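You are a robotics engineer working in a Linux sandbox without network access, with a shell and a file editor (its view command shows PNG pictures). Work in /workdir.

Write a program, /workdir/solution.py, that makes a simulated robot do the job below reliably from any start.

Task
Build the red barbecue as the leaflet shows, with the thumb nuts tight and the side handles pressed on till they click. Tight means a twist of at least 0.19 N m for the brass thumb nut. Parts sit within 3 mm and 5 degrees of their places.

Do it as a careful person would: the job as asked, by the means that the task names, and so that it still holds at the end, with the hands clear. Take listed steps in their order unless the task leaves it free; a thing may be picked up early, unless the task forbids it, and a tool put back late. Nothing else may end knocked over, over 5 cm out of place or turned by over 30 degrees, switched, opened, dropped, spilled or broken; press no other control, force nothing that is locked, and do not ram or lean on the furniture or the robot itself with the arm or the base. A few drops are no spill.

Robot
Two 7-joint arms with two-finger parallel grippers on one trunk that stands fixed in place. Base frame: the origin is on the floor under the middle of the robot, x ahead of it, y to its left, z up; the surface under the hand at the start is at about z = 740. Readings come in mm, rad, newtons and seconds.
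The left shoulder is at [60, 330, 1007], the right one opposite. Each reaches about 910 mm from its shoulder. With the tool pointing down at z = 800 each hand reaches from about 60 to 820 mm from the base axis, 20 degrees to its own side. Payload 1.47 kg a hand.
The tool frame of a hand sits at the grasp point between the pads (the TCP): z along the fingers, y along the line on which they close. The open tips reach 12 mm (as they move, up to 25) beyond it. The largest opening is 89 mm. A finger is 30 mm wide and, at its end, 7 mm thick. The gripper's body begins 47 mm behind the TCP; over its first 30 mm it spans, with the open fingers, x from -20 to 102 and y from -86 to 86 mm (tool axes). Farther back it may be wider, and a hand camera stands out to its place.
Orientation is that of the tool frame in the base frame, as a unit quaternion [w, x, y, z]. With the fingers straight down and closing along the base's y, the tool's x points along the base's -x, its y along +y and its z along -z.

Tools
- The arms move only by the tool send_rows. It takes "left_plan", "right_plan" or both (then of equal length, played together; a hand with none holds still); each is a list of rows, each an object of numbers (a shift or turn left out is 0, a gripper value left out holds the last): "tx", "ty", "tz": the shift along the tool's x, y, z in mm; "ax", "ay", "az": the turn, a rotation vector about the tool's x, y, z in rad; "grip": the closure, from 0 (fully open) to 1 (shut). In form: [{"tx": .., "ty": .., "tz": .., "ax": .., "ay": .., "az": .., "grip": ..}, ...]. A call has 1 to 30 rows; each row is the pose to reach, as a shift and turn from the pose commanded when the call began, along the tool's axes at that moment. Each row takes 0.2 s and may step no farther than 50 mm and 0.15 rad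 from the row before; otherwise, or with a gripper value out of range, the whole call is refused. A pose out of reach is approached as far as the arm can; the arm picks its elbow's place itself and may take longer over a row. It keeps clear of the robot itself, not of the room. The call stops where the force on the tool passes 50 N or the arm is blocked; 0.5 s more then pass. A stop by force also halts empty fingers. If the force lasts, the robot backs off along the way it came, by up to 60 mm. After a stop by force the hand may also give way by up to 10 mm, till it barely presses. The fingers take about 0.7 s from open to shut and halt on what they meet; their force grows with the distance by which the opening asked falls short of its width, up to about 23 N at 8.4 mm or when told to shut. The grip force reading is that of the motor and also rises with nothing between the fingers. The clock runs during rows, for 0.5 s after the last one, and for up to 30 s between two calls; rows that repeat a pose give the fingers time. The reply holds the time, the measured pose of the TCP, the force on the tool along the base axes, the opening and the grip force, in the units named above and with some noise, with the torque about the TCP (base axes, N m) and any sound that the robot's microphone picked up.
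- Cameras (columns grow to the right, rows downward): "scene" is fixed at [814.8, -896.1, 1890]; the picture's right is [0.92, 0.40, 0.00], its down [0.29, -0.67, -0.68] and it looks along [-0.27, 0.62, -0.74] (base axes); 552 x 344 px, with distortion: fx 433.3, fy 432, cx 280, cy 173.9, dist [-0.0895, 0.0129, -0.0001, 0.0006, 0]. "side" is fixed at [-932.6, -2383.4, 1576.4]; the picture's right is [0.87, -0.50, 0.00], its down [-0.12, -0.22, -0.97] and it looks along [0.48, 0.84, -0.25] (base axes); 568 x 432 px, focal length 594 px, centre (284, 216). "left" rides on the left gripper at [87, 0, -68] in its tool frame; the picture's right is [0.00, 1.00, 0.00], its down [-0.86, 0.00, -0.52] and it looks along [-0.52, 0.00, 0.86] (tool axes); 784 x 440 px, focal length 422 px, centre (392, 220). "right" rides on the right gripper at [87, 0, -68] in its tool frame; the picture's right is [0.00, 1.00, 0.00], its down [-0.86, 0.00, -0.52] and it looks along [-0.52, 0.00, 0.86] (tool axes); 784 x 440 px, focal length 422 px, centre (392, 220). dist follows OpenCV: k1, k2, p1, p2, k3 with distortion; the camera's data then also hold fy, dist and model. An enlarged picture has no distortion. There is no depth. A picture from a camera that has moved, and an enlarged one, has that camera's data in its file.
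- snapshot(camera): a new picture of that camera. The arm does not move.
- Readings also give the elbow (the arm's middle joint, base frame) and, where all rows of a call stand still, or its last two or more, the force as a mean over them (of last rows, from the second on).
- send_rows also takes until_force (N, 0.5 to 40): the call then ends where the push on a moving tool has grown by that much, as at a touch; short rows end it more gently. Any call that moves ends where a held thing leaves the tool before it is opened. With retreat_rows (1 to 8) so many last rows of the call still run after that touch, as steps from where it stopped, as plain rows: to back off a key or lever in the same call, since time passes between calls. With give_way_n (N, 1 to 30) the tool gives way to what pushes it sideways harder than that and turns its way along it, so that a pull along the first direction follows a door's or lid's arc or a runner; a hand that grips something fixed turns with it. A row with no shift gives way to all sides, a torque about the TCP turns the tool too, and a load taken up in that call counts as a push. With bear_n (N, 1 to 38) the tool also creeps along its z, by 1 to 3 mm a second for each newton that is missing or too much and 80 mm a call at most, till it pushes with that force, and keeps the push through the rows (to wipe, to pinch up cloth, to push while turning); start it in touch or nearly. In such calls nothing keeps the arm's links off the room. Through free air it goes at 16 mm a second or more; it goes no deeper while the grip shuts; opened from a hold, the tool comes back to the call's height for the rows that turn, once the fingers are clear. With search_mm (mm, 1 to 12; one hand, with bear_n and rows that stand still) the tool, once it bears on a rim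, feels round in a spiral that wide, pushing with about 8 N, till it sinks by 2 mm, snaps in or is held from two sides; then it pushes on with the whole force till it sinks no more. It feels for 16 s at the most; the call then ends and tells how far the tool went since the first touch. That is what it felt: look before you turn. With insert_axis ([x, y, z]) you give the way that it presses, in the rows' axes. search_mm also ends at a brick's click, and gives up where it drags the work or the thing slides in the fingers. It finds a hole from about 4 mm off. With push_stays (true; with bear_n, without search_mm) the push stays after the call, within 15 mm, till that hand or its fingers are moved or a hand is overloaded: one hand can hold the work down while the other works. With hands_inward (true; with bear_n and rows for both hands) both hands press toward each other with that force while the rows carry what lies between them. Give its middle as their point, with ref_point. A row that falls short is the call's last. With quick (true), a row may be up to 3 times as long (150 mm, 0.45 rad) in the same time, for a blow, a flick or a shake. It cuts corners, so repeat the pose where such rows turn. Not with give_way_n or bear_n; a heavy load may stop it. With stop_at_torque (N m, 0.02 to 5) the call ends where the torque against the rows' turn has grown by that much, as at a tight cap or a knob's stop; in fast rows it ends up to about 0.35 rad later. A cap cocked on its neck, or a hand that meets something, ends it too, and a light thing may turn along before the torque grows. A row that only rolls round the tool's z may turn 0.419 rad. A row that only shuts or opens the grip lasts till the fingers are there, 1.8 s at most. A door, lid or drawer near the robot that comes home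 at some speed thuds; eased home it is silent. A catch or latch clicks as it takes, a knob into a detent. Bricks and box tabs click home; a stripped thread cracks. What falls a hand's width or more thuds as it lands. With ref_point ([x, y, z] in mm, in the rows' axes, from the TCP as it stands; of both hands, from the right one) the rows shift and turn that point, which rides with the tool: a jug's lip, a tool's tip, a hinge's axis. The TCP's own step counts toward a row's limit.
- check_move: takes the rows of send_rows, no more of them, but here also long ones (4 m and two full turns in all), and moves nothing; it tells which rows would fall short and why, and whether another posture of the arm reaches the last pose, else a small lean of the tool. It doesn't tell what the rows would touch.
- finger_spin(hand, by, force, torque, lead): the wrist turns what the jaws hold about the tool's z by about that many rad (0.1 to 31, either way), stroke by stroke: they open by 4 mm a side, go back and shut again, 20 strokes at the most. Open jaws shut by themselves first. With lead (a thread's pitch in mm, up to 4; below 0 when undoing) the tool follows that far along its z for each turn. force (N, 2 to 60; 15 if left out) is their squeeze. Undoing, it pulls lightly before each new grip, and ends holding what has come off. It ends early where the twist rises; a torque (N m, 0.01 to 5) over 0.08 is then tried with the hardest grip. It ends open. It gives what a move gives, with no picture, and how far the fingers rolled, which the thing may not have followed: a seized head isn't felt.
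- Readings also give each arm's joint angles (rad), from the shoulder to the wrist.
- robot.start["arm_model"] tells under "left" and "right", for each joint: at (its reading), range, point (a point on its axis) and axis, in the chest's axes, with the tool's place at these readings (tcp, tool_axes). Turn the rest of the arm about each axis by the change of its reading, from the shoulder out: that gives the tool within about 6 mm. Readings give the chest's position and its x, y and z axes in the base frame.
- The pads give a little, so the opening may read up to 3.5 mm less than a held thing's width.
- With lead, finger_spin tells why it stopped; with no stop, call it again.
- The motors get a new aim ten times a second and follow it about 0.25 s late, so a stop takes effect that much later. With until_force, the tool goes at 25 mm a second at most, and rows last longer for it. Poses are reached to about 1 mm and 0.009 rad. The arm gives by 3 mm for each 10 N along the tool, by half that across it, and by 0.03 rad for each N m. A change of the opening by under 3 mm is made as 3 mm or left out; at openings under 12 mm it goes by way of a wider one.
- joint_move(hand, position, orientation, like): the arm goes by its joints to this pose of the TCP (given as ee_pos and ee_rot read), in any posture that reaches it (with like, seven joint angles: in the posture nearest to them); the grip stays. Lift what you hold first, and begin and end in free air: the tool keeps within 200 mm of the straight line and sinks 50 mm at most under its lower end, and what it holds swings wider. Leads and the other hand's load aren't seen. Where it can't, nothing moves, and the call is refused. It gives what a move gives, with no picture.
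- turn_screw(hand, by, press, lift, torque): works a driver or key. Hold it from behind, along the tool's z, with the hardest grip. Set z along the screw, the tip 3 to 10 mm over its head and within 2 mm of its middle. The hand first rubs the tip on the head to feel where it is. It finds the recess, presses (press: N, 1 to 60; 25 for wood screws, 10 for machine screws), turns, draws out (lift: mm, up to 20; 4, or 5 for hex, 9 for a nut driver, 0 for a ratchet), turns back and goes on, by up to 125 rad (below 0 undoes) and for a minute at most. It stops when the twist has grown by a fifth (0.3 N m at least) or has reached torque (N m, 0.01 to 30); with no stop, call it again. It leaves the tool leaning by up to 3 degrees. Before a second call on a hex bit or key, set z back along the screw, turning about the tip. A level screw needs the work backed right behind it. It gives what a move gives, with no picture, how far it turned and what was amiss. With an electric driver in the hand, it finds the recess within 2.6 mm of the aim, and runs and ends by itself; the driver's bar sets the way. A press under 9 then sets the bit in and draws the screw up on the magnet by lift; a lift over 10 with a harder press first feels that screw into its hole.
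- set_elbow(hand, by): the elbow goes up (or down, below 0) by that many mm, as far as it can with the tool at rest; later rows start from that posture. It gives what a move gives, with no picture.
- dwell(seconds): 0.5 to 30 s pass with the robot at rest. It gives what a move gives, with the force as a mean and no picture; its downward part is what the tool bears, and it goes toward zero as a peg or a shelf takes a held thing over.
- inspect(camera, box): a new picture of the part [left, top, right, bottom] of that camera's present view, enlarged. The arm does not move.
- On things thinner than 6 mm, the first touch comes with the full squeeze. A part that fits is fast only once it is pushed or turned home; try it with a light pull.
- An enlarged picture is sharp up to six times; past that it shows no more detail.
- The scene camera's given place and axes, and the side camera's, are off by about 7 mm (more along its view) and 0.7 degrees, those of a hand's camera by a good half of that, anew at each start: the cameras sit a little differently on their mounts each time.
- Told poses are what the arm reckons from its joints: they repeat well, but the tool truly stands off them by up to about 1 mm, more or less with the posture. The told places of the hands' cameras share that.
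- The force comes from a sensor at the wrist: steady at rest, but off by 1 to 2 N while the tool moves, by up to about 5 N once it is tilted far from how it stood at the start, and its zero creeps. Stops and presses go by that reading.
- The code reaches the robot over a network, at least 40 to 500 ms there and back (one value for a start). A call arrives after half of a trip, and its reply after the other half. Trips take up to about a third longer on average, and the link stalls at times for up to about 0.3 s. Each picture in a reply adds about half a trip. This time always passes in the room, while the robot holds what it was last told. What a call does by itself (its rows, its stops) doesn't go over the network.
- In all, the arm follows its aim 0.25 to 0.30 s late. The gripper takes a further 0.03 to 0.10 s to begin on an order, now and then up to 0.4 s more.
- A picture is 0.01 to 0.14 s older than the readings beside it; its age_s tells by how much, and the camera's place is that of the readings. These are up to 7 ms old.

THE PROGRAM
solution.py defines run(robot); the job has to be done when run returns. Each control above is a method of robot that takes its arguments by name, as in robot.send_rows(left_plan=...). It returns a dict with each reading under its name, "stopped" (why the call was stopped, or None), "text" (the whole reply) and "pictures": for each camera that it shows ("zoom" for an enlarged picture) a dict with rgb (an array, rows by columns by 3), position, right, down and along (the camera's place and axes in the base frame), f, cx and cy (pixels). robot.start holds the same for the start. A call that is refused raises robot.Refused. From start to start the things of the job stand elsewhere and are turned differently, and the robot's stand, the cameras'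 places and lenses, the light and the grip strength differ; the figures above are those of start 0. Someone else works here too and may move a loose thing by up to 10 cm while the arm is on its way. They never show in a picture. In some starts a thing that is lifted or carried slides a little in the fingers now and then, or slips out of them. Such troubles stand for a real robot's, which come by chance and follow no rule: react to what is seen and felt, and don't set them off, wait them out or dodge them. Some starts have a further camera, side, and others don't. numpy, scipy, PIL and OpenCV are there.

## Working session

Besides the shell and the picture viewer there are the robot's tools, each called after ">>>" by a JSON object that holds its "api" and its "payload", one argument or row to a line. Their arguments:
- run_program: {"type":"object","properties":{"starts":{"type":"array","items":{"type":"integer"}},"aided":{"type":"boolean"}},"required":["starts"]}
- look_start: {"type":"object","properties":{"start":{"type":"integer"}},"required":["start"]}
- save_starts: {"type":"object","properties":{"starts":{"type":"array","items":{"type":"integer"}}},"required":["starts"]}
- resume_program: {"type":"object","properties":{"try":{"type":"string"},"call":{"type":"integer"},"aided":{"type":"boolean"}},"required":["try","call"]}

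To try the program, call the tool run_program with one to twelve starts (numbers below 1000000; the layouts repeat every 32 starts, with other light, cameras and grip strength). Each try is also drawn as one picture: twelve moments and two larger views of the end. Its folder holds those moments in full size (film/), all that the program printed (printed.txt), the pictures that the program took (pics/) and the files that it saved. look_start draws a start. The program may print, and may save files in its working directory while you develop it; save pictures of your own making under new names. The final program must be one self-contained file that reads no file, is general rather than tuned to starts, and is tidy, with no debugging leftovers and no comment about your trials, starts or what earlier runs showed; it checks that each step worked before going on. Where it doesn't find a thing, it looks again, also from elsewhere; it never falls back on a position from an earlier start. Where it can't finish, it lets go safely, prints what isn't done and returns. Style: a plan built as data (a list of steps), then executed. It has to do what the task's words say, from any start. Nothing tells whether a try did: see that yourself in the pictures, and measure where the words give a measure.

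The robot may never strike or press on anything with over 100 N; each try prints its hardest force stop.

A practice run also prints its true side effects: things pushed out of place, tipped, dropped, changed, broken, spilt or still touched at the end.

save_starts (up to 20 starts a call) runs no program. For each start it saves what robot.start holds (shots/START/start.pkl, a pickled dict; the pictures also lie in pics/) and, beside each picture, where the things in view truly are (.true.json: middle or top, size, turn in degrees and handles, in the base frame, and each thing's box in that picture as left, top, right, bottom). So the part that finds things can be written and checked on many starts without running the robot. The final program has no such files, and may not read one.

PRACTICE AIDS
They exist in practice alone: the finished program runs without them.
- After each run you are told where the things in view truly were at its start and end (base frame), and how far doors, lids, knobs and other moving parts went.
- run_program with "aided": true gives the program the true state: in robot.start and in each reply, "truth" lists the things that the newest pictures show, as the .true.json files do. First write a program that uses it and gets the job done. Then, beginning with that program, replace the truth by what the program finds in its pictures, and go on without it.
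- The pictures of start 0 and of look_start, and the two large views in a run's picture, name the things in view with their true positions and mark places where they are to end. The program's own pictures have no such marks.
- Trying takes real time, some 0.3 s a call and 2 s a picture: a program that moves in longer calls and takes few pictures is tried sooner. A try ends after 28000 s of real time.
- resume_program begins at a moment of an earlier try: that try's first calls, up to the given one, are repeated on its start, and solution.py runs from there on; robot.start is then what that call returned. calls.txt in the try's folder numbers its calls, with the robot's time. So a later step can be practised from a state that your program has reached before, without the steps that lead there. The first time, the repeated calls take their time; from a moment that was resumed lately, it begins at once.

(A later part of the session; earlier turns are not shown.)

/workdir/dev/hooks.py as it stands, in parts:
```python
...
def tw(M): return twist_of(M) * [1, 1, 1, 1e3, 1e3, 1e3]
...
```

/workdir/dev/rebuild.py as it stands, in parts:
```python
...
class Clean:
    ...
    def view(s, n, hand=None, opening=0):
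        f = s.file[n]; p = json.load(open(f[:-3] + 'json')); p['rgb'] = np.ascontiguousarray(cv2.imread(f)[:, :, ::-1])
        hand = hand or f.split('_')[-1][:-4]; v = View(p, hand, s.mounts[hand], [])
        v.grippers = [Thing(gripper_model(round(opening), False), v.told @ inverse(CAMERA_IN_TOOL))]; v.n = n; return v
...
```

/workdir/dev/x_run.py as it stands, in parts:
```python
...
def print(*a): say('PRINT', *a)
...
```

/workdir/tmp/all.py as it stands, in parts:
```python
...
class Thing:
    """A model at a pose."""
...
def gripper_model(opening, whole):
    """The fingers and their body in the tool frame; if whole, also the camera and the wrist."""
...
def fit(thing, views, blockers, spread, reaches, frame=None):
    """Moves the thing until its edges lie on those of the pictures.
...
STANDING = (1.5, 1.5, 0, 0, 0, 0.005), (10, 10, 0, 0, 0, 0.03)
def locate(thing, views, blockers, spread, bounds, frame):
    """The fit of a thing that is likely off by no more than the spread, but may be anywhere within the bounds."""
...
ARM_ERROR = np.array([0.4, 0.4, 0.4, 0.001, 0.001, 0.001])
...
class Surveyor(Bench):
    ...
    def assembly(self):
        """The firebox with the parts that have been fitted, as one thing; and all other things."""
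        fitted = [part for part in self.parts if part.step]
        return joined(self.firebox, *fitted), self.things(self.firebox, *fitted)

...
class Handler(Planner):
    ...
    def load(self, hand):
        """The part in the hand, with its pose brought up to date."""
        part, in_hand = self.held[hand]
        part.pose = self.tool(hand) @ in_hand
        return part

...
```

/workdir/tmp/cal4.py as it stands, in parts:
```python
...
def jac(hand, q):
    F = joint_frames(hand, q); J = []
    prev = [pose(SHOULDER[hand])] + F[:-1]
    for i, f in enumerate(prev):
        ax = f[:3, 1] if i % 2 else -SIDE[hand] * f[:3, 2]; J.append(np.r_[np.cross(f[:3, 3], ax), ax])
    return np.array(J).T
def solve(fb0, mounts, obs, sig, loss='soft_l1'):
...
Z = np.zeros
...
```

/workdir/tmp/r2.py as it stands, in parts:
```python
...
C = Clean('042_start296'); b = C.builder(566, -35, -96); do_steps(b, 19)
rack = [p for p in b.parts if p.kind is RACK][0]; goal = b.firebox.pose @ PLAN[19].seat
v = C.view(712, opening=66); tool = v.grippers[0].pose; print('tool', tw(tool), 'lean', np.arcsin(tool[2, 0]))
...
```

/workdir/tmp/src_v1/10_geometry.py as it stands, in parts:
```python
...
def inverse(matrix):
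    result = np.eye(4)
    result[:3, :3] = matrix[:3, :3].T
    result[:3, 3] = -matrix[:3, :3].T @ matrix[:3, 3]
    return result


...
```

```bash
cd /workdir; ls tmp/cal | wc -l; cat > tmp/cal5.py <<'E'
exec(open('/workdir/tmp/cal4.py').read().split("if __name__")[0])
MODELS = dict(A=Z(13), B=np.r_[1.5, 1.5, Z(11)], B3=np.r_[[1.5] * 3, Z(10)])
tot = collections.defaultdict(list)
for f in sorted(glob.glob('/workdir/tmp/cal/*.pkl'))[int(sys.argv[1])::2]:
    fb, mounts, obs = pickle.load(open(f, 'rb'))
    for o in obs:
        o['J'] = jac(o['hand'], o['q']); o['root'] = np.linalg.cholesky(np.linalg.inv(np.linalg.inv(o['info'] + 1e-6 * np.eye(6)) + np.diag(ARM_ERROR ** 2))).T
    line = f[-7:-4]; X = {}
    for name, sig in MODELS.items():
        x, res = solve(fb, mounts, [o for o in obs if o['survey']], sig); X[name] = x
        r = np.array([res(o) for o in obs if not o['survey']]); h = np.hypot(r[:, 0], r[:, 1]); tot[name] += list(h); tot[name + 'z'] += list(np.abs(r[:, 2]))
        line += f' | {name} {np.median(h):.1f} {np.percentile(h, 90):.1f}'
    print(line, 'shift', X['B'][12:14].round(1), X['B'][31:33].round(1), 'mount change', (X['B'] - X['A'])[6:9].round(1), (X['B'] - X['A'])[25:28].round(1), flush=True)
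print({k: np.percentile(v, (50, 90, 98)).round(2) for k, v in tot.items()})
E
(OMP_NUM_THREADS=1 python3 tmp/cal5.py 0 > tmp/c0.txt 2>&1 &); OMP_NUM_THREADS=1 python3 tmp/cal5.py 1 > tmp/c1.txt 2>&1; sleep 8; cat tmp/c0.txt tmp/c1.txt
```

```text
20
268 | A 1.2 1.9 | B 1.1 1.5 | B3 0.9 1.5 shift [0.6 0.7] [-0.6 -0.7] mount change [0.5 0.2 0.1] [-0.3  0.1  0.3]
270 | A 1.6 2.5 | B 0.7 1.5 | B3 0.7 1.5 shift [ 0.8 -0.6] [-0.8  0.6] mount change [-0.3  0.3 -0. ] [ 0.7 -0.2 -0.3]
272 | A 0.5 1.1 | B 0.5 1.1 | B3 0.4 0.9 shift [-0.1 -0. ] [0.1 0. ] mount change [-0. -0. -0.] [-0. -0. -0.]
274 | A 0.9 1.5 | B 0.7 1.7 | B3 0.7 1.6 shift [-0.4 -0.2] [0.4 0.2] mount change [-0.2 -0.2 -0. ] [-0.1  0.1 -0.1]
276 | A 0.8 1.5 | B 0.5 1.0 | B3 0.5 0.9 shift [-0.  -0.6] [0.  0.6] mount change [-0.2  0.  -0.1] [ 0.2  0.2 -0.4]
278 | A 1.0 1.9 | B 0.6 1.3 | B3 0.7 1.4 shift [-0.1 -0.9] [0.1 0.9] mount change [-0.6  0.  -0.5] [ 0.3  0.1 -0.8]
280 | A 0.9 1.9 | B 0.5 1.2 | B3 0.5 1.1 shift [0.7 0. ] [-0.7 -0. ] mount change [ 0.1  0.2 -0. ] [ 0.6 -0.2 -0. ]
282 | A 0.8 1.9 | B 0.8 1.9 | B3 0.7 1.9 shift [-1.1  0.5] [ 1.1 -0.5] mount change [-0.  -0.1  0.4] [-0.8  0.3  0.2]
284 | A 0.7 1.5 | B 0.4 1.1 | B3 0.4 1.1 shift [ 0.3 -0.2] [-0.3  0.2] mount change [0.  0.1 0. ] [ 0.1  0.1 -0. ]
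286 | A 1.0 1.5 | B 0.7 1.2 | B3 0.8 1.5 shift [ 0.5 -0. ] [-0.5  0. ] mount change [ 0.1  0.1 -0.1] [-0.1 -0.1  0. ]
{'A': array([0.9 , 1.92, 2.43]), 'Az': array([0.37, 1.06, 2.18]), 'B': array([0.63, 1.38, 2.11]), 'Bz': array([0.34, 1.  , 2.2 ]), 'B3': array([0.59, 1.48, 2.14]), 'B3z': array([0.3 , 1.15, 2.21])}
269 | A 0.7 0.9 | B 0.4 0.8 | B3 0.4 0.8 shift [ 0.6 -0.4] [-0.6  0.4] mount change [-0.3  0.2 -0.1] [ 0.2 -0.2 -0.3]
271 | A 1.1 1.4 | B 1.1 1.4 | B3 1.0 1.7 shift [-0.1  0.1] [ 0.1 -0.1] mount change [ 0. -0.  0.] [-0.1  0.   0.1]
273 | A 1.5 2.3 | B 1.5 2.4 | B3 1.5 2.3 shift [ 0.  -0.2] [-0.   0.2] mount change [-0.  0. -0.] [ 0.1  0.  -0.2]
275 | A 0.7 5.6 | B 1.1 1.6 | B3 1.1 1.4 shift [ 1.9 -1. ] [-1.9  1. ] mount change [ 0.2  0.1 -0.3] [ 2.7 -1.1 -0.4]
277 | A 0.8 1.3 | B 0.8 1.1 | B3 0.8 1.2 shift [0.3 0.3] [-0.3 -0.3] mount change [ 0.2 -0.   0. ] [-0.1 -0.1  0.2]
279 | A 0.8 1.4 | B 0.7 1.5 | B3 0.5 0.9 shift [-0.5 -0.4] [0.5 0.4] mount change [-0.2  0.  -0.1] [-0.   0.1 -0.2]
281 | A 0.9 1.4 | B 0.9 1.5 | B3 0.6 1.3 shift [-0.  -0.2] [0.  0.2] mount change [-0.1  0.1 -0.1] [ 0.   0.  -0.2]
283 | A 0.8 1.3 | B 0.8 1.3 | B3 0.8 1.2 shift [0.  0.2] [-0.  -0.2] mount change [0. 0. 0.] [-0.  -0.1  0. ]
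285 | A 1.4 2.3 | B 0.9 1.6 | B3 0.8 2.0 shift [-0.9  0.1] [ 0.9 -0.1] mount change [-0.1 -0.3  0.1] [-0.1 -0.  -0. ]
287 | A 0.9 1.6 | B 0.8 1.0 | B3 0.7 1.6 shift [ 0.1 -0.6] [-0.1  0.6] mount change [-0.1  0.  -0.1] [ 0.1  0.5 -0.4]
{'A': array([0.87, 1.91, 3.61]), 'Az': array([0.32, 0.98, 1.92]), 'B': array([0.82, 1.56, 2.06]), 'Bz': array([0.33, 0.9 , 1.9 ]), 'B3': array([0.74, 1.66, 2.36]), 'B3z': array([0.33, 0.99, 2.04])}
```

```bash
cd /workdir; for f in r1 r2 r4 r5 st1; do echo "--- $f"; cat tmp/$f.py; done; cat runs/042_start296/printed.txt | cut -c1-150 | head -12; sed -n 725,800p runs/042_start296/calls.txt | awk '{printf "%s:%s ", $1, $NF}'
```

```text
--- r1
exec(open('/workdir/dev/rebuild.py').read())
C = Clean('042_start296'); b = C.builder(566, -35, -96); do_steps(b, 19)
rack = [p for p in b.parts if p.kind is RACK][0]; print(tw(b.firebox.pose), tw(b.table.pose), tw(b.leaflet.pose), tw(rack.pose), {h: tw(m) for h, m in b.mounts.items()})
write_ck(b, C.d, 705)
goal = b.firebox.pose @ PLAN[19].seat
w = b.next_way([rack], goal, (), []); print(w.cost, w.hand, w.hold.round(2), tw(w.end), w.dragged)
for hand in HANDS:
  for cost, hold in holds_of(RACK):
    a, e = b.stance(hand, rack, rack.pose, hold)[0], b.stance(hand, rack, goal, hold)[0]
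    if cost < 1.5 and abs(hold[0,3]) < 40 and (np.isfinite(a) or np.isfinite(e)): print(hand, '%.2f lean %.2f take %.2f set %.2f' % (cost, np.arcsin(hold[2, 0]), a, e))
--- r2
exec(open('/workdir/dev/rebuild.py').read())
C = Clean('042_start296'); b = C.builder(566, -35, -96); do_steps(b, 19)
rack = [p for p in b.parts if p.kind is RACK][0]; goal = b.firebox.pose @ PLAN[19].seat
v = C.view(712, opening=66); tool = v.grippers[0].pose; print('tool', tw(tool), 'lean', np.arcsin(tool[2, 0]))
r = locate(rack, [v], b.things(rack), *LYING, pose(rack.middle())); print('hover', r.match, r.weakest, tw(r.pose)); rack.pose = r.pose
lean = np.arcsin(tool[2, 0])
hold = min((h for c, h in holds_of(RACK) if c < 1.5), key=lambda h: abs(np.arcsin(h[2, 0]) - lean))
in_hand = inverse(hold); ims = []
before = C.view(707, 'left')
for k, (a, z) in enumerate(((721, 723), (727, 728), (733, 734), (739, 740), (745, 746))):
    views = [C.view(a, opening=54), C.view(z, 'left')]; tool = views[0].grippers[0].pose
    views[1].grippers.append(Thing(gripper_model(54, True), tool))
    b.held = {'right': (rack, in_hand)}
    print('reg', b.register(views, True), tw(b.firebox.pose)); views[1].before = before
    rack.pose = tool @ in_hand; seat = nearest_alike(rack, b.firebox.pose @ PLAN[19].seat)
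    frame = tool @ flat(0, 0, 15)
    r = locate(rack, views, b.things(rack), *(SETTLED if k else IN_HAND), frame)
    print(a, 'believed', tw(inverse(seat) @ rack.pose), 'seen', tw(inverse(seat) @ r.pose), '%.2f %.2f' % (r.match, r.weakest))
    rack.pose = r.pose; in_hand = inverse(tool) @ r.pose
    if k in (0, 1, 4): ims += [draw(v, [rack] + [p for p in b.parts if p.kind is POST], b.things()) for v in views]
cv2.imwrite('/workdir/tmp/a.png', np.vstack([np.hstack([cv2.resize(i, (784, 440)) for i in ims[i:i+2]]) for i in range(0, len(ims), 2)])[:, :, ::-1])
--- r4
exec(open('/workdir/dev/rebuild.py').read())
C = Clean('042_start296'); line = ''
for n, f in C.file.items():
    if 58 < n < 710: line += f"{n}{f.split('_')[-1][0]}({','.join('%.0f' % v for v in json.load(open(f[:-3] + 'json'))['position'])}) " if 'zoom' not in f else f'{n}z '
print(line)
--- r5
exec(open('/workdir/dev/rebuild.py').read())
C = Clean('042_start296'); b = C.builder(566, -35, -96); do_steps(b, 14)
print([(p.kind.name, p.middle().round()) for p in b.parts if not p.step])
hs = sorted([p for p in b.parts if p.kind is HANDLE], key=lambda p: -p.middle()[1])
hs[0].pose, hs[0].step, hs[0].fastened = b.firebox.pose @ PLAN[14].seat, PLAN[14], True
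write_ck(b, C.d, 572)
part = hs[1]; v = C.view(579, opening=34); tool = v.grippers[0].pose; print('lean', np.arcsin(tool[2, 0]))
r = locate(part, [v], b.things(part), *LYING, pose(part.middle())); print('hover', r.match, r.weakest, tw(r.pose)); part.pose = r.pose
w = b.next_way([part], b.firebox.pose @ PLAN[15].seat, (), []); print(w.hand, w.cost, w.hold.round(2), b.gap(part, w.end @ w.hold, 30), b.gap(part, w.end @ w.hold, 24))
in_hand = inverse(w.hold); before = C.view(574, 'right')
for k, (a, z) in enumerate(((587, 588), (592, 593))):
    views = [C.view(a, opening=24), C.view(z, 'right')]; tool = views[0].grippers[0].pose
    views[1].grippers.append(Thing(gripper_model(24, True), tool)); b.held = {'left': (part, in_hand)}
    print('reg', b.register(views, True), tw(b.firebox.pose)); views[1].before = before
    part.pose = tool @ in_hand; seat = nearest_alike(part, b.firebox.pose @ PLAN[15].seat)
    r = locate(part, views, b.things(part), *(SETTLED if k else IN_HAND), tool @ flat(0, 0, 15))
    print(a, 'believed', tw(inverse(seat) @ part.pose), 'seen', tw(inverse(seat) @ r.pose), '%.2f %.2f' % (r.match, r.weakest))
    part.pose = r.pose; in_hand = inverse(tool) @ r.pose
--- st1
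import re, glob, collections, numpy as np
np.set_printoptions(suppress=True, precision=2, linewidth=200)
rows = collections.defaultdict(list); mis = collections.defaultdict(list); racks = []
for d in sorted(glob.glob('/workdir/runs/03[789]_*') + glob.glob('/workdir/runs/040_*')):
    step = None; prev = ''; nfb = 0; lean = None
    for l in open(d + '/dev.txt'):
        m = re.search(r'=== STEP (\d+) (.*?) t ', l)
        if m: step = m.group(2).split(' ', 1)[-1] if m.group(2).split()[0] in ('left', 'right', 'middle') else m.group(2)
        m = re.search(r'WAY .* lean (\S+)', l)
        if m: lean = float(m.group(1))
        m = re.search(r'loc firebox \[(\d+)\] (\S+)/(\S+) moved \[(.*)\]', l)
        if m:
            v = np.array(m.group(4).split(), float); own = 'loc firebox' not in prev
            rows[step, own].append((float(m.group(2)), float(m.group(3)), np.hypot(*v[:2]), abs(v[5])))
            if np.hypot(*v[:2]) > 4 or abs(v[5]) > 9: print(d[-12:], step, own, l.strip())
        m = re.search(r'misfit (\S+) \[(.*)\]', l)
        if m and 'loc ' in prev:
            mis[step].append(float(m.group(1)))
            if step == 'warming rack': racks.append((d[-3:], lean, float(m.group(1))))
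        prev = l
for k in sorted(rows, key=str):
    a = np.array(rows[k]); print(k, len(a), 'match', np.percentile(a[:, 0], (2, 50)), 'weak', np.percentile(a[:, 1], (2, 50)), 'shift', np.percentile(a[:, 2], (50, 95, 100)), 'yaw', np.percentile(a[:, 3], (50, 95, 100)))
for k, a in mis.items(): print(k, len(a), np.percentile(a, (50, 80, 90, 95, 100)), (np.array(a) > 2.8).sum())
print(racks)
Trying again, because the left hand was stopped: stopped in row 3 (left hand): the force on the tool passed its limit at 50 N (the readings are from a
Trying again, because the warming rack doesn't go into its seat.
Trying again, because the fingers didn't close on the warming rack.
Trying again, because the fingers didn't close on the warming rack.
Trying again, because the fingers didn't close on the warming rack.
Trying again, because no warming rack is to be seen.
Trying again, because no hand can take a warming rack to its place.
Trying again, because no warming rack is to be seen.
Trying again, because no warming rack is to be seen.
Trying again, because no warming rack is to be seen.
Trying again, because no warming rack is to be seen.
Trying again, because no warming rack is to be seen.
725:send_rows 726:send_rows 727:snapshot 728:inspect 729:send_rows 730:send_rows 731:send_rows 732:send_rows 733:snapshot 734:inspect 735:send_rows 736:send_rows 737:send_rows 738:send_rows 739:snapshot 740:inspect 741:send_rows 742:send_rows 743:send_rows 744:send_rows 745:snapshot 746:inspect 747:send_rows 748:send_rows 749:joint_move 750:send_rows 751:joint_move 752:joint_move 753:send_rows 754:send_rows 755:send_rows 756:send_rows 757:send_rows 758:send_rows 759:send_rows 760:joint_move 761:snapshot 762:joint_move 763:snapshot 764:send_rows 765:joint_move 766:send_rows 767:joint_move 768:joint_move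 769:snapshot 770:joint_move 771:snapshot 772:joint_move 773:snapshot 774:joint_move 775:inspect 776:joint_move 777:joint_move 778:send_rows 779:joint_move 780:send_rows 781:joint_move 782:send_rows 783:joint_move 784:joint_move 785:joint_move 786:send_rows 787:send_rows 788:send_rows 789:joint_move 790:send_rows 791:joint_move 792:send_rows 793:joint_move 794:joint_move 795:joint_move 796:send_rows 797:send_rows 798:joint_move 799:inspect 800:joint_move 
```

```bash
cd /workdir; cat > tmp/r6.py <<'E'
src = open('/workdir/tmp/r2.py').read()
exec(src.split("for k, (a, z)")[0])
for k, (a, z) in enumerate(((721, 723), (727, 728), (733, 734), (739, 740), (745, 746))):
    views = [C.view(a, opening=54), C.view(z, 'left')]; tool = views[0].grippers[0].pose
    views[1].grippers.append(Thing(gripper_model(54, True), tool)); rack.pose = tool @ in_hand
    b.held = {'right': (rack, in_hand)}
    whole, blockers = b.assembly()
    for vs in (views[:1], views[1:], views):
        near = fit(whole, vs, blockers, STANDING[0], (1.5, 0.8, 0.4))
        r = locate(whole, vs, blockers, *STANDING, whole.pose)
        print([v.n for v in vs], 'near %.2f/%.2f n%d' % (near.match, near.weakest, near.count), tw(inverse(whole.pose) @ near.pose)[[0, 1, 5]], ' loc %.2f/%.2f n%d' % (r.match, r.weakest, r.count), tw(inverse(whole.pose) @ r.pose)[[0, 1, 5]])
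E
python3 tmp/r6.py; python3 tmp/r2.py; python3 tmp/st1.py | cut -c1-220
```

```text
tool [ 326.58  -16.14  883.96 1820.2  1809.51 -669.63] lean -0.7031954985263074
hover 0.6463524937180518 0.44850902479346844 [ 325.51  -19.02  739.69    1.11   -1.05 1560.  ]
[721] near 0.55/0.48 n309 [ 0.88 -2.15 -1.85]  loc 0.55/0.48 n309 [ 0.88 -2.15 -1.85]
[723] near 0.66/0.62 n738 [ 0.7  -0.1  -1.93]  loc 0.66/0.62 n738 [ 0.7  -0.1  -1.93]
[721, 723] near 0.59/0.63 n1044 [ 0.86 -0.26 -2.52]  loc 0.59/0.63 n1044 [ 0.86 -0.26 -2.52]
[727] near 0.48/0.44 n274 [ 0.58 -2.33 -1.91]  loc 0.48/0.44 n274 [ 0.58 -2.33 -1.91]
[728] near 0.68/0.63 n748 [ 0.85 -0.08 -2.3 ]  loc 0.68/0.63 n748 [ 0.85 -0.08 -2.3 ]
[727, 728] near 0.60/0.56 n1031 [ 0.85 -0.14 -2.25]  loc 0.60/0.56 n1031 [ 0.85 -0.14 -2.25]
[733] near 0.49/0.41 n268 [ 0.58 -2.37 -2.54]  loc 0.54/0.49 n264 [ 0.49 -2.53 -4.84]
[734] near 0.68/0.61 n746 [ 0.87 -0.13 -2.34]  loc 0.68/0.61 n746 [ 0.87 -0.13 -2.34]
[733, 734] near 0.60/0.57 n1023 [ 0.8  -0.2  -2.22]  loc 0.60/0.57 n1023 [ 0.8  -0.2  -2.22]
[739] near 0.51/0.47 n268 [ 0.49 -2.12 -3.15]  loc 0.51/0.47 n268 [ 0.49 -2.12 -3.15]
[740] near 0.67/0.63 n753 [ 0.96 -0.12 -1.93]  loc 0.67/0.63 n753 [ 0.96 -0.12 -1.93]
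[739, 740] near 0.61/0.60 n1014 [ 0.75 -0.17 -1.87]  loc 0.61/0.60 n1014 [ 0.75 -0.17 -1.87]
[745] near 0.50/0.46 n279 [ 1.24 -2.37  3.34]  loc 0.50/0.46 n279 [ 1.24 -2.37  3.34]
[746] near 0.68/0.62 n697 [ 0.81 -0.17 -2.41]  loc 0.68/0.62 n697 [ 0.81 -0.17 -2.41]
[745, 746] near 0.59/0.56 n982 [ 0.96 -0.25 -2.54]  loc 0.59/0.56 n982 [ 0.96 -0.25 -2.54]
tool [ 326.58  -16.14  883.96 1820.2  1809.51 -669.63] lean -0.7031954985263074
hover 0.6463524937180518 0.44850902479346844 [ 325.51  -19.02  739.69    1.11   -1.05 1560.  ]
reg True [ 582.28  -29.83  739.79   -0.16   -0.33 -106.99]
721 believed [-1.18  1.19 36.65 -3.22 -5.5   6.09] seen [ 2.78  1.78 35.5  -0.28  2.87  5.77] 0.60 0.59
reg True [ 582.06  -29.97  739.79   -0.16   -0.33 -110.05]
727 believed [-0.68  1.08 -0.74  3.42  4.37  7.69] seen [ 0.16  1.   -0.72  1.46  6.68  9.86] 0.62 0.62
reg True [ 582.49  -30.12  739.79   -0.16   -0.33 -108.67]
733 believed [ 0.21 -0.15 -0.23  1.19  5.59  1.06] seen [ 0.1  -0.19 -0.   -0.35  6.87 -0.64] 0.63 0.64
reg True [ 582.05  -30.04  739.79   -0.16   -0.33 -107.66]
739 believed [-0.37  0.99 -0.08 -0.27  7.96 -1.57] seen [-0.47  0.93 -0.35  0.36  5.63  1.79] 0.62 0.61
reg True [ 582.5   -30.18  739.79   -0.16   -0.33 -104.71]
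745 believed [ -1.13 -10.78  -0.26   4.38   5.51   6.24] seen [ -1.35 -11.    -0.29   5.64   6.45   4.23] 0.66 0.63
037_start230 thumb nut True [130]    loc firebox [127] 0.13/0.08 moved [-9.1 -9.4  0.  -0.   0.   0.9]
037_start230 thumb nut False [130]    loc firebox [130] 0.15/0.15 moved [ -9.  -10.2  -0.   -0.   -0.   -8.3]
037_start230 rack post False [791]    loc firebox [789] 0.62/0.59 moved [-2.4 -1.  -0.   0.  -0.  14.7]
037_start230 rack post False [791]    loc firebox [791] 0.66/0.66 moved [ -2.3 -10.9  -0.    0.   -0.  -24.9]
037_start230 rack post False [840]    loc firebox [838] 0.12/0.10 moved [-11.3 -11.4  -0.   -0.   -0.  -18.5]
037_start230 rack post False [893]    loc firebox [893] 0.88/0.87 moved [-2.6  3.5  0.  -0.  -0.   4.2]
037_start239 heat tent False [471]    loc firebox [471] 0.66/0.68 moved [ 1.1 -0.   0.  -0.  -0.   9.6]
037_start239 grate True [582]    loc firebox [581] 0.50/0.47 moved [ 1.2 -0.4 -0.   0.   0.  -9.6]
037_start239 grate False [636]    loc firebox [634] 0.68/0.71 moved [ 17.2  -6.5   0.   -0.   -0.  -39.5]
037_start239 grease cup False [744]    loc firebox [742] 0.63/0.62 moved [  2.1 -11.7   0.   -0.    0.   -4.4]
037_start245 thumb nut False [195]    loc firebox [195] 0.65/0.61 moved [ 0.4 -9.4  0.  -0.   0.   0.8]
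037_start245 thumb nut False [226]    loc firebox [226] 0.64/0.64 moved [-7.5 -8.8  0.  -0.  -0.   0.8]
037_start245 thumb nut False [250]    loc firebox [250] 0.63/0.58 moved [ 0.4 -9.   0.  -0.   0.   1.6]
037_start245 thumb nut False [466]    loc firebox [466] 0.37/0.25 moved [-8.9 -8.2  0.  -0.   0.   0. ]
037_start250 thumb nut True [175]    loc firebox [172] 0.63/0.63 moved [-5.1  6.4  0.  -0.   0.  24.5]
037_start251 thumb nut True [146]    loc firebox [144] 0.66/0.65 moved [  7.8  -0.6   0.   -0.    0.  -35.3]
037_start251 thumb nut False [146]    loc firebox [146] 0.75/0.69 moved [ -0.2 -11.    0.    0.   -0.    5.3]
037_start252 burner False [112]    loc firebox [110] 0.12/0.11 moved [ -7.2 -15.7  -0.    0.    0.  -25.7]
037_start252 burner False [112]    loc firebox [112] 0.75/0.63 moved [-1.5 -4.1 -0.   0.  -0.   3.2]
037_start253 thumb nut True [304]    loc firebox [301] 0.16/0.14 moved [-11.9 -11.6  -0.    0.   -0.  -29.8]
037_start253 grate True [548]    loc firebox [547] 0.44/0.41 moved [ -1.   -0.1   0.    0.   -0.  -10.6]
037_start253 grate False [552]    loc firebox [552] 0.59/0.55 moved [ 0.5 -1.1 -0.   0.   0.  12.2]
037_start254 thumb nut True [594]    loc firebox [594] 0.62/0.62 moved [ -7.8 -11.5   0.   -0.    0.  -16.2]
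037_start256 heat tent True [479]    loc firebox [478] 0.44/0.39 moved [-0.4  0.2 -0.   0.  -0.   9.7]
037_start256 heat tent True [483]    loc firebox [482] 0.54/0.52 moved [ 0.5 -0.3 -0.   0.  -0.  -9.6]
039_start269 side handle True [606]    loc firebox [605] 0.45/0.42 moved [-1.5  5.7 -0.  -0.   0.  -5.2]
039_start269 side handle False [613]    loc firebox [613] 0.55/0.55 moved [ 3.3 -5.4 -0.   0.   0.   9.3]
039_start269 side handle False [620]    loc firebox [620] 0.55/0.55 moved [ 3.  -5.7 -0.   0.   0.   9.1]
039_start269 side handle False [627]    loc firebox [627] 0.55/0.55 moved [ 3.1 -5.8 -0.   0.   0.   9. ]
039_start274 grease cup True [714]    loc firebox [709] 0.53/0.50 moved [-2.1  1.5  0.  -0.  -0.  10.2]
039_start275 burner True [96]    loc firebox [95] 0.67/0.66 moved [ 4.   3.   0.   0.  -0.   1.2]
039_start275 burner False [107]    loc firebox [107] 0.64/0.61 moved [-3.9 -1.4  0.  -0.  -0.  -1.8]
039_start275 burner False [125]    loc firebox [125] 0.60/0.61 moved [-3.9 -2.6  0.  -0.   0.  -2.4]
039_start275 burner False [130]    loc firebox [130] 0.60/0.61 moved [-3.6 -2.9  0.  -0.   0.  -2.6]
039_start275 burner False [134]    loc firebox [134] 0.61/0.62 moved [-3.8 -2.   0.  -0.   0.  -1.1]
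039_start275 burner False [148]    loc firebox [148] 0.61/0.60 moved [-3.8 -1.7 -0.   0.  -0.   0.1]
039_start275 thumb nut False [202]    loc firebox [202] 0.65/0.63 moved [ 1.3 -7.6  0.  -0.  -0.  -0.5]
039_start275 thumb nut False [207]    loc firebox [207] 0.68/0.64 moved [ 4.4 -5.6  0.  -0.  -0.  -0.7]
039_start275 thumb nut False [255]    loc firebox [255] 0.67/0.63 moved [ 4.1 -5.8  0.  -0.  -0.  -1.5]
039_start275 thumb nut False [274]    loc firebox [274] 0.59/0.56 moved [-3.4 -3.2  0.  -0.  -0.   1.8]
039_start275 thumb nut False [328]    loc firebox [328] 0.58/0.54 moved [-3.6 -2.4 -0.  -0.  -0.   2. ]
039_start275 thumb nut False [357]    loc firebox [357] 0.62/0.57 moved [-3.1 -3.8  0.  -0.  -0.   1.3]
039_start275 thumb nut False [362]    loc firebox [362] 0.61/0.60 moved [-3.  -3.4  0.  -0.  -0.   5. ]
039_start275 flame channel True [431]    loc firebox [430] 0.51/0.52 moved [-4.5 -2.8  0.  -0.  -0.  -1.6]
039_start275 flame channel False [431]    loc firebox [431] 0.62/0.59 moved [ 0.4 -7.1  0.  -0.  -0.   0.1]
039_start275 flame channel False [436]    loc firebox [436] 0.63/0.61 moved [ 4.8 -4.2  0.  -0.  -0.   1.8]
039_start275 flame channel False [440]    loc firebox [440] 0.62/0.60 moved [ 5.1 -4.7  0.  -0.  -0.   2.3]
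039_start275 heat tent True [479]    loc firebox [478] 0.68/0.65 moved [ 3.9  3.1  0.   0.  -0.  -1.4]
039_start275 heat tent False [534]    loc firebox [534] 0.69/0.68 moved [-4.  -1.7  0.  -0.   0.   0.1]
039_start275 heat tent False [539]    loc firebox [539] 0.68/0.65 moved [-4.  -0.9  0.   0.   0.   1.5]
039_start275 grate True [559]    loc firebox [558] 0.42/0.46 moved [-5.1 -1.4 -0.   0.   0.  -5. ]
039_start275 grate False [559]    loc firebox [559] 0.63/0.61 moved [-4.5 -4.7  0.  -0.   0.   0.2]
039_start275 grate False [583]    loc firebox [583] 0.54/0.47 moved [11.4 -3.3  0.   0.  -0.  -0.1]
039_start275 grate False [588]    loc firebox [588] 0.56/0.50 moved [ 9.2 -3.7  0.   0.  -0.   0.7]
039_start275 grate False [592]    loc firebox [592] 0.55/0.52 moved [ 9.5 -4.  -0.   0.  -0.   1.5]
039_start275 grate False [607]    loc firebox [607] 0.57/0.53 moved [ 7.8 -3.5 -0.   0.  -0.  -1. ]
039_start275 grate False [612]    loc firebox [612] 0.58/0.45 moved [ 9.1 -4.  -0.   0.  -0.   1.2]
039_start275 grate False [616]    loc firebox [616] 0.59/0.46 moved [ 8.7 -3.3 -0.   0.  -0.   1.5]
039_start275 side handle False [696]    loc firebox [696] 0.63/0.55 moved [-4.1 -1.2 -0.   0.   0.   8.6]
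039_start275 grease cup False [712]    loc firebox [712] 0.63/0.54 moved [-5.4 -1.1  0.   0.   0.   1.8]
039_start275 rack post True [743]    loc firebox [742] 0.81/0.66 moved [ -0.3   4.3   0.    0.   -0.  -13.5]
039_start275 warming rack False [790]    loc firebox [790] 0.70/0.62 moved [ 0.9 -8.7  0.  -0.  -0.  -0.7]
039_start275 warming rack False [795]    loc firebox [795] 0.71/0.62 moved [ 3.3 -6.1  0.  -0.  -0.  -3.5]
039_start275 warming rack False [799]    loc firebox [799] 0.72/0.63 moved [ 3.3 -6.3  0.  -0.  -0.  -2.9]
040_start280 rack post True [670]    loc firebox [669] 0.64/0.63 moved [ -4.5  -0.1  -0.   -0.    0.  -11.6]
040_start280 rack post True [676]    loc firebox [675] 0.76/0.60 moved [ 6.  -0.8 -0.   0.  -0.  11.9]
040_start280 rack post False [676]    loc firebox [676] 0.65/0.63 moved [ 4.6 -0.4  0.   0.  -0.   6.1]
040_start282 grate False [541]    loc firebox [541] 0.51/0.44 moved [-3.3  2.9  0.  -0.   0.   2.1]
040_start282 grate False [545]    loc firebox [545] 0.52/0.48 moved [-3.1  2.8 -0.  -0.   0.   2. ]
040_start282 side handle False [634]    loc firebox [634] 0.48/0.46 moved [-4.5  1.3  0.   0.   0.   1.4]
040_start282 side handle False [645]    loc firebox [645] 0.49/0.44 moved [-4.1  1.3 -0.  -0.  -0.   4.9]
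040_start285 thumb nut False [252]    loc firebox [252] 0.50/0.41 moved [-4.4 -0.5  0.  -0.   0.   2.1]
040_start285 thumb nut False [257]    loc firebox [257] 0.49/0.41 moved [-4.5 -0.2  0.  -0.   0.   2.6]
040_start285 thumb nut False [306]    loc firebox [306] 0.51/0.41 moved [-4.1 -0.7  0.  -0.   0.   1.7]
040_start285 side handle False [610]    loc firebox [610] 0.64/0.58 moved [-4.   1.1  0.  -0.   0.  -0.9]
('burner', False) 391 match [0.51 0.64] weak [0.5  0.63] shift [ 1.06  2.48 17.27] yaw [ 0.9  3.5 25.7]
('burner', True) 398 match [0.51 0.65] weak [0.49 0.63] shift [0.32 1.08 5.  ] yaw [0.9 2.6 7.6]
('flame channel', False) 216 match [0.5  0.64] weak [0.48 0.61] shift [1.17 3.22 7.11] yaw [1.  3.3 8.6]
('flame channel', True) 222 match [0.51 0.66] weak [0.47 0.64] shift [0.51 1.96 5.3 ] yaw [0.8  3.99 6.5 ]
('grate', False) 334 match [0.5  0.62] weak [0.46 0.59] shift [ 1.17  3.42 18.39] yaw [ 1.3   5.03 39.5 ]
('grate', True) 343 match [0.47 0.66] weak [0.46 0.64] shift [0.4  1.36 5.29] yaw [ 0.9  4.2 10.6]
('grease cup', False) 106 match [0.46 0.64] weak [0.38 0.54] shift [ 1.3   3.22 11.89] yaw [1.2  4.47 9.  ]
('grease cup', True) 127 match [0.51 0.66] weak [0.48 0.64] shift [0.51 1.6  3.42] yaw [ 0.8   3.74 10.2 ]
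('heat tent', False) 334 match [0.52 0.66] weak [0.5  0.64] shift [1.21 2.76 4.35] yaw [0.9 3.9 9.6]
('heat tent', True) 349 match [0.51 0.68] weak [0.47 0.65] shift [0.4  1.19 4.98] yaw [0.9  3.86 9.7 ]
('rack post', False) 239 match [0.   0.67] weak [0.  0.6] shift [ 1.22  3.01 16.05] yaw [ 2.3  6.1 24.9]
('rack post', True) 234 match [0.   0.63] weak [0.   0.54] shift [0.54 2.23 6.05] yaw [ 1.25  4.3  13.5 ]
('side handle', False) 234 match [0.48 0.63] weak [0.42 0.57] shift [1.02 2.82 6.58] yaw [1.6  5.03 9.3 ]
('side handle', True) 242 match [0.43 0.62] weak [0.39 0.61] shift [0.45 1.22 5.89] yaw [1.15 3.99 6.1 ]
('thumb nut', False) 408 match [0.   0.67] weak [0.   0.65] shift [ 1.25  3.37 13.6 ] yaw [0.7 2.9 8.3]
('thumb nut', True) 451 match [0.  0.6] weak [0.   0.56] shift [ 0.32  1.76 16.62] yaw [ 0.5  2.2 35.3]
('warming rack', False) 107 match [0.6  0.71] weak [0.5  0.62] shift [1.4  2.98 8.75] yaw [1.6  3.44 5.5 ]
('warming rack', True) 108 match [0.51 0.63] weak [0.41 0.56] shift [0.41 1.83 3.4 ] yaw [0.65 2.29 4.6 ]
burner 262 [0.6  0.9  1.99 7.98 9.  ] 24
thumb nut 224 [0.8 0.9 1.  1.  1.5] 0
flame channel 144 [0.9  1.34 2.07 2.4  2.7 ] 0
heat tent 217 [1.  1.2 1.4 1.6 6.2] 1
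grate 223 [ 1.   1.3  1.5  1.8 16.1] 7
side handle 153 [ 0.6   1.    1.74  2.58 11.3 ] 8
grease cup 71 [0.9 1.4 1.7 1.8 3.3] 1
rack post 147 [ 0.7   1.4   2.    2.61 12.4 ] 7
warming rack 70 [1.   1.6  1.91 2.35 2.7 ] 0
[('230', -0.2, 1.1), ('230', -0.2, 1.2), ('239', 0.0, 0.7), ('239', 0.0, 0.8), ('250', -0.7, 2.5), ('250', -0.7, 0.8), ('251', 0.0, 1.7), ('251', 0.0, 0.6), ('252', -0.2, 0.9), ('252', -0.2, 1.9), ('253', -0.2, 1.6), ('2
```

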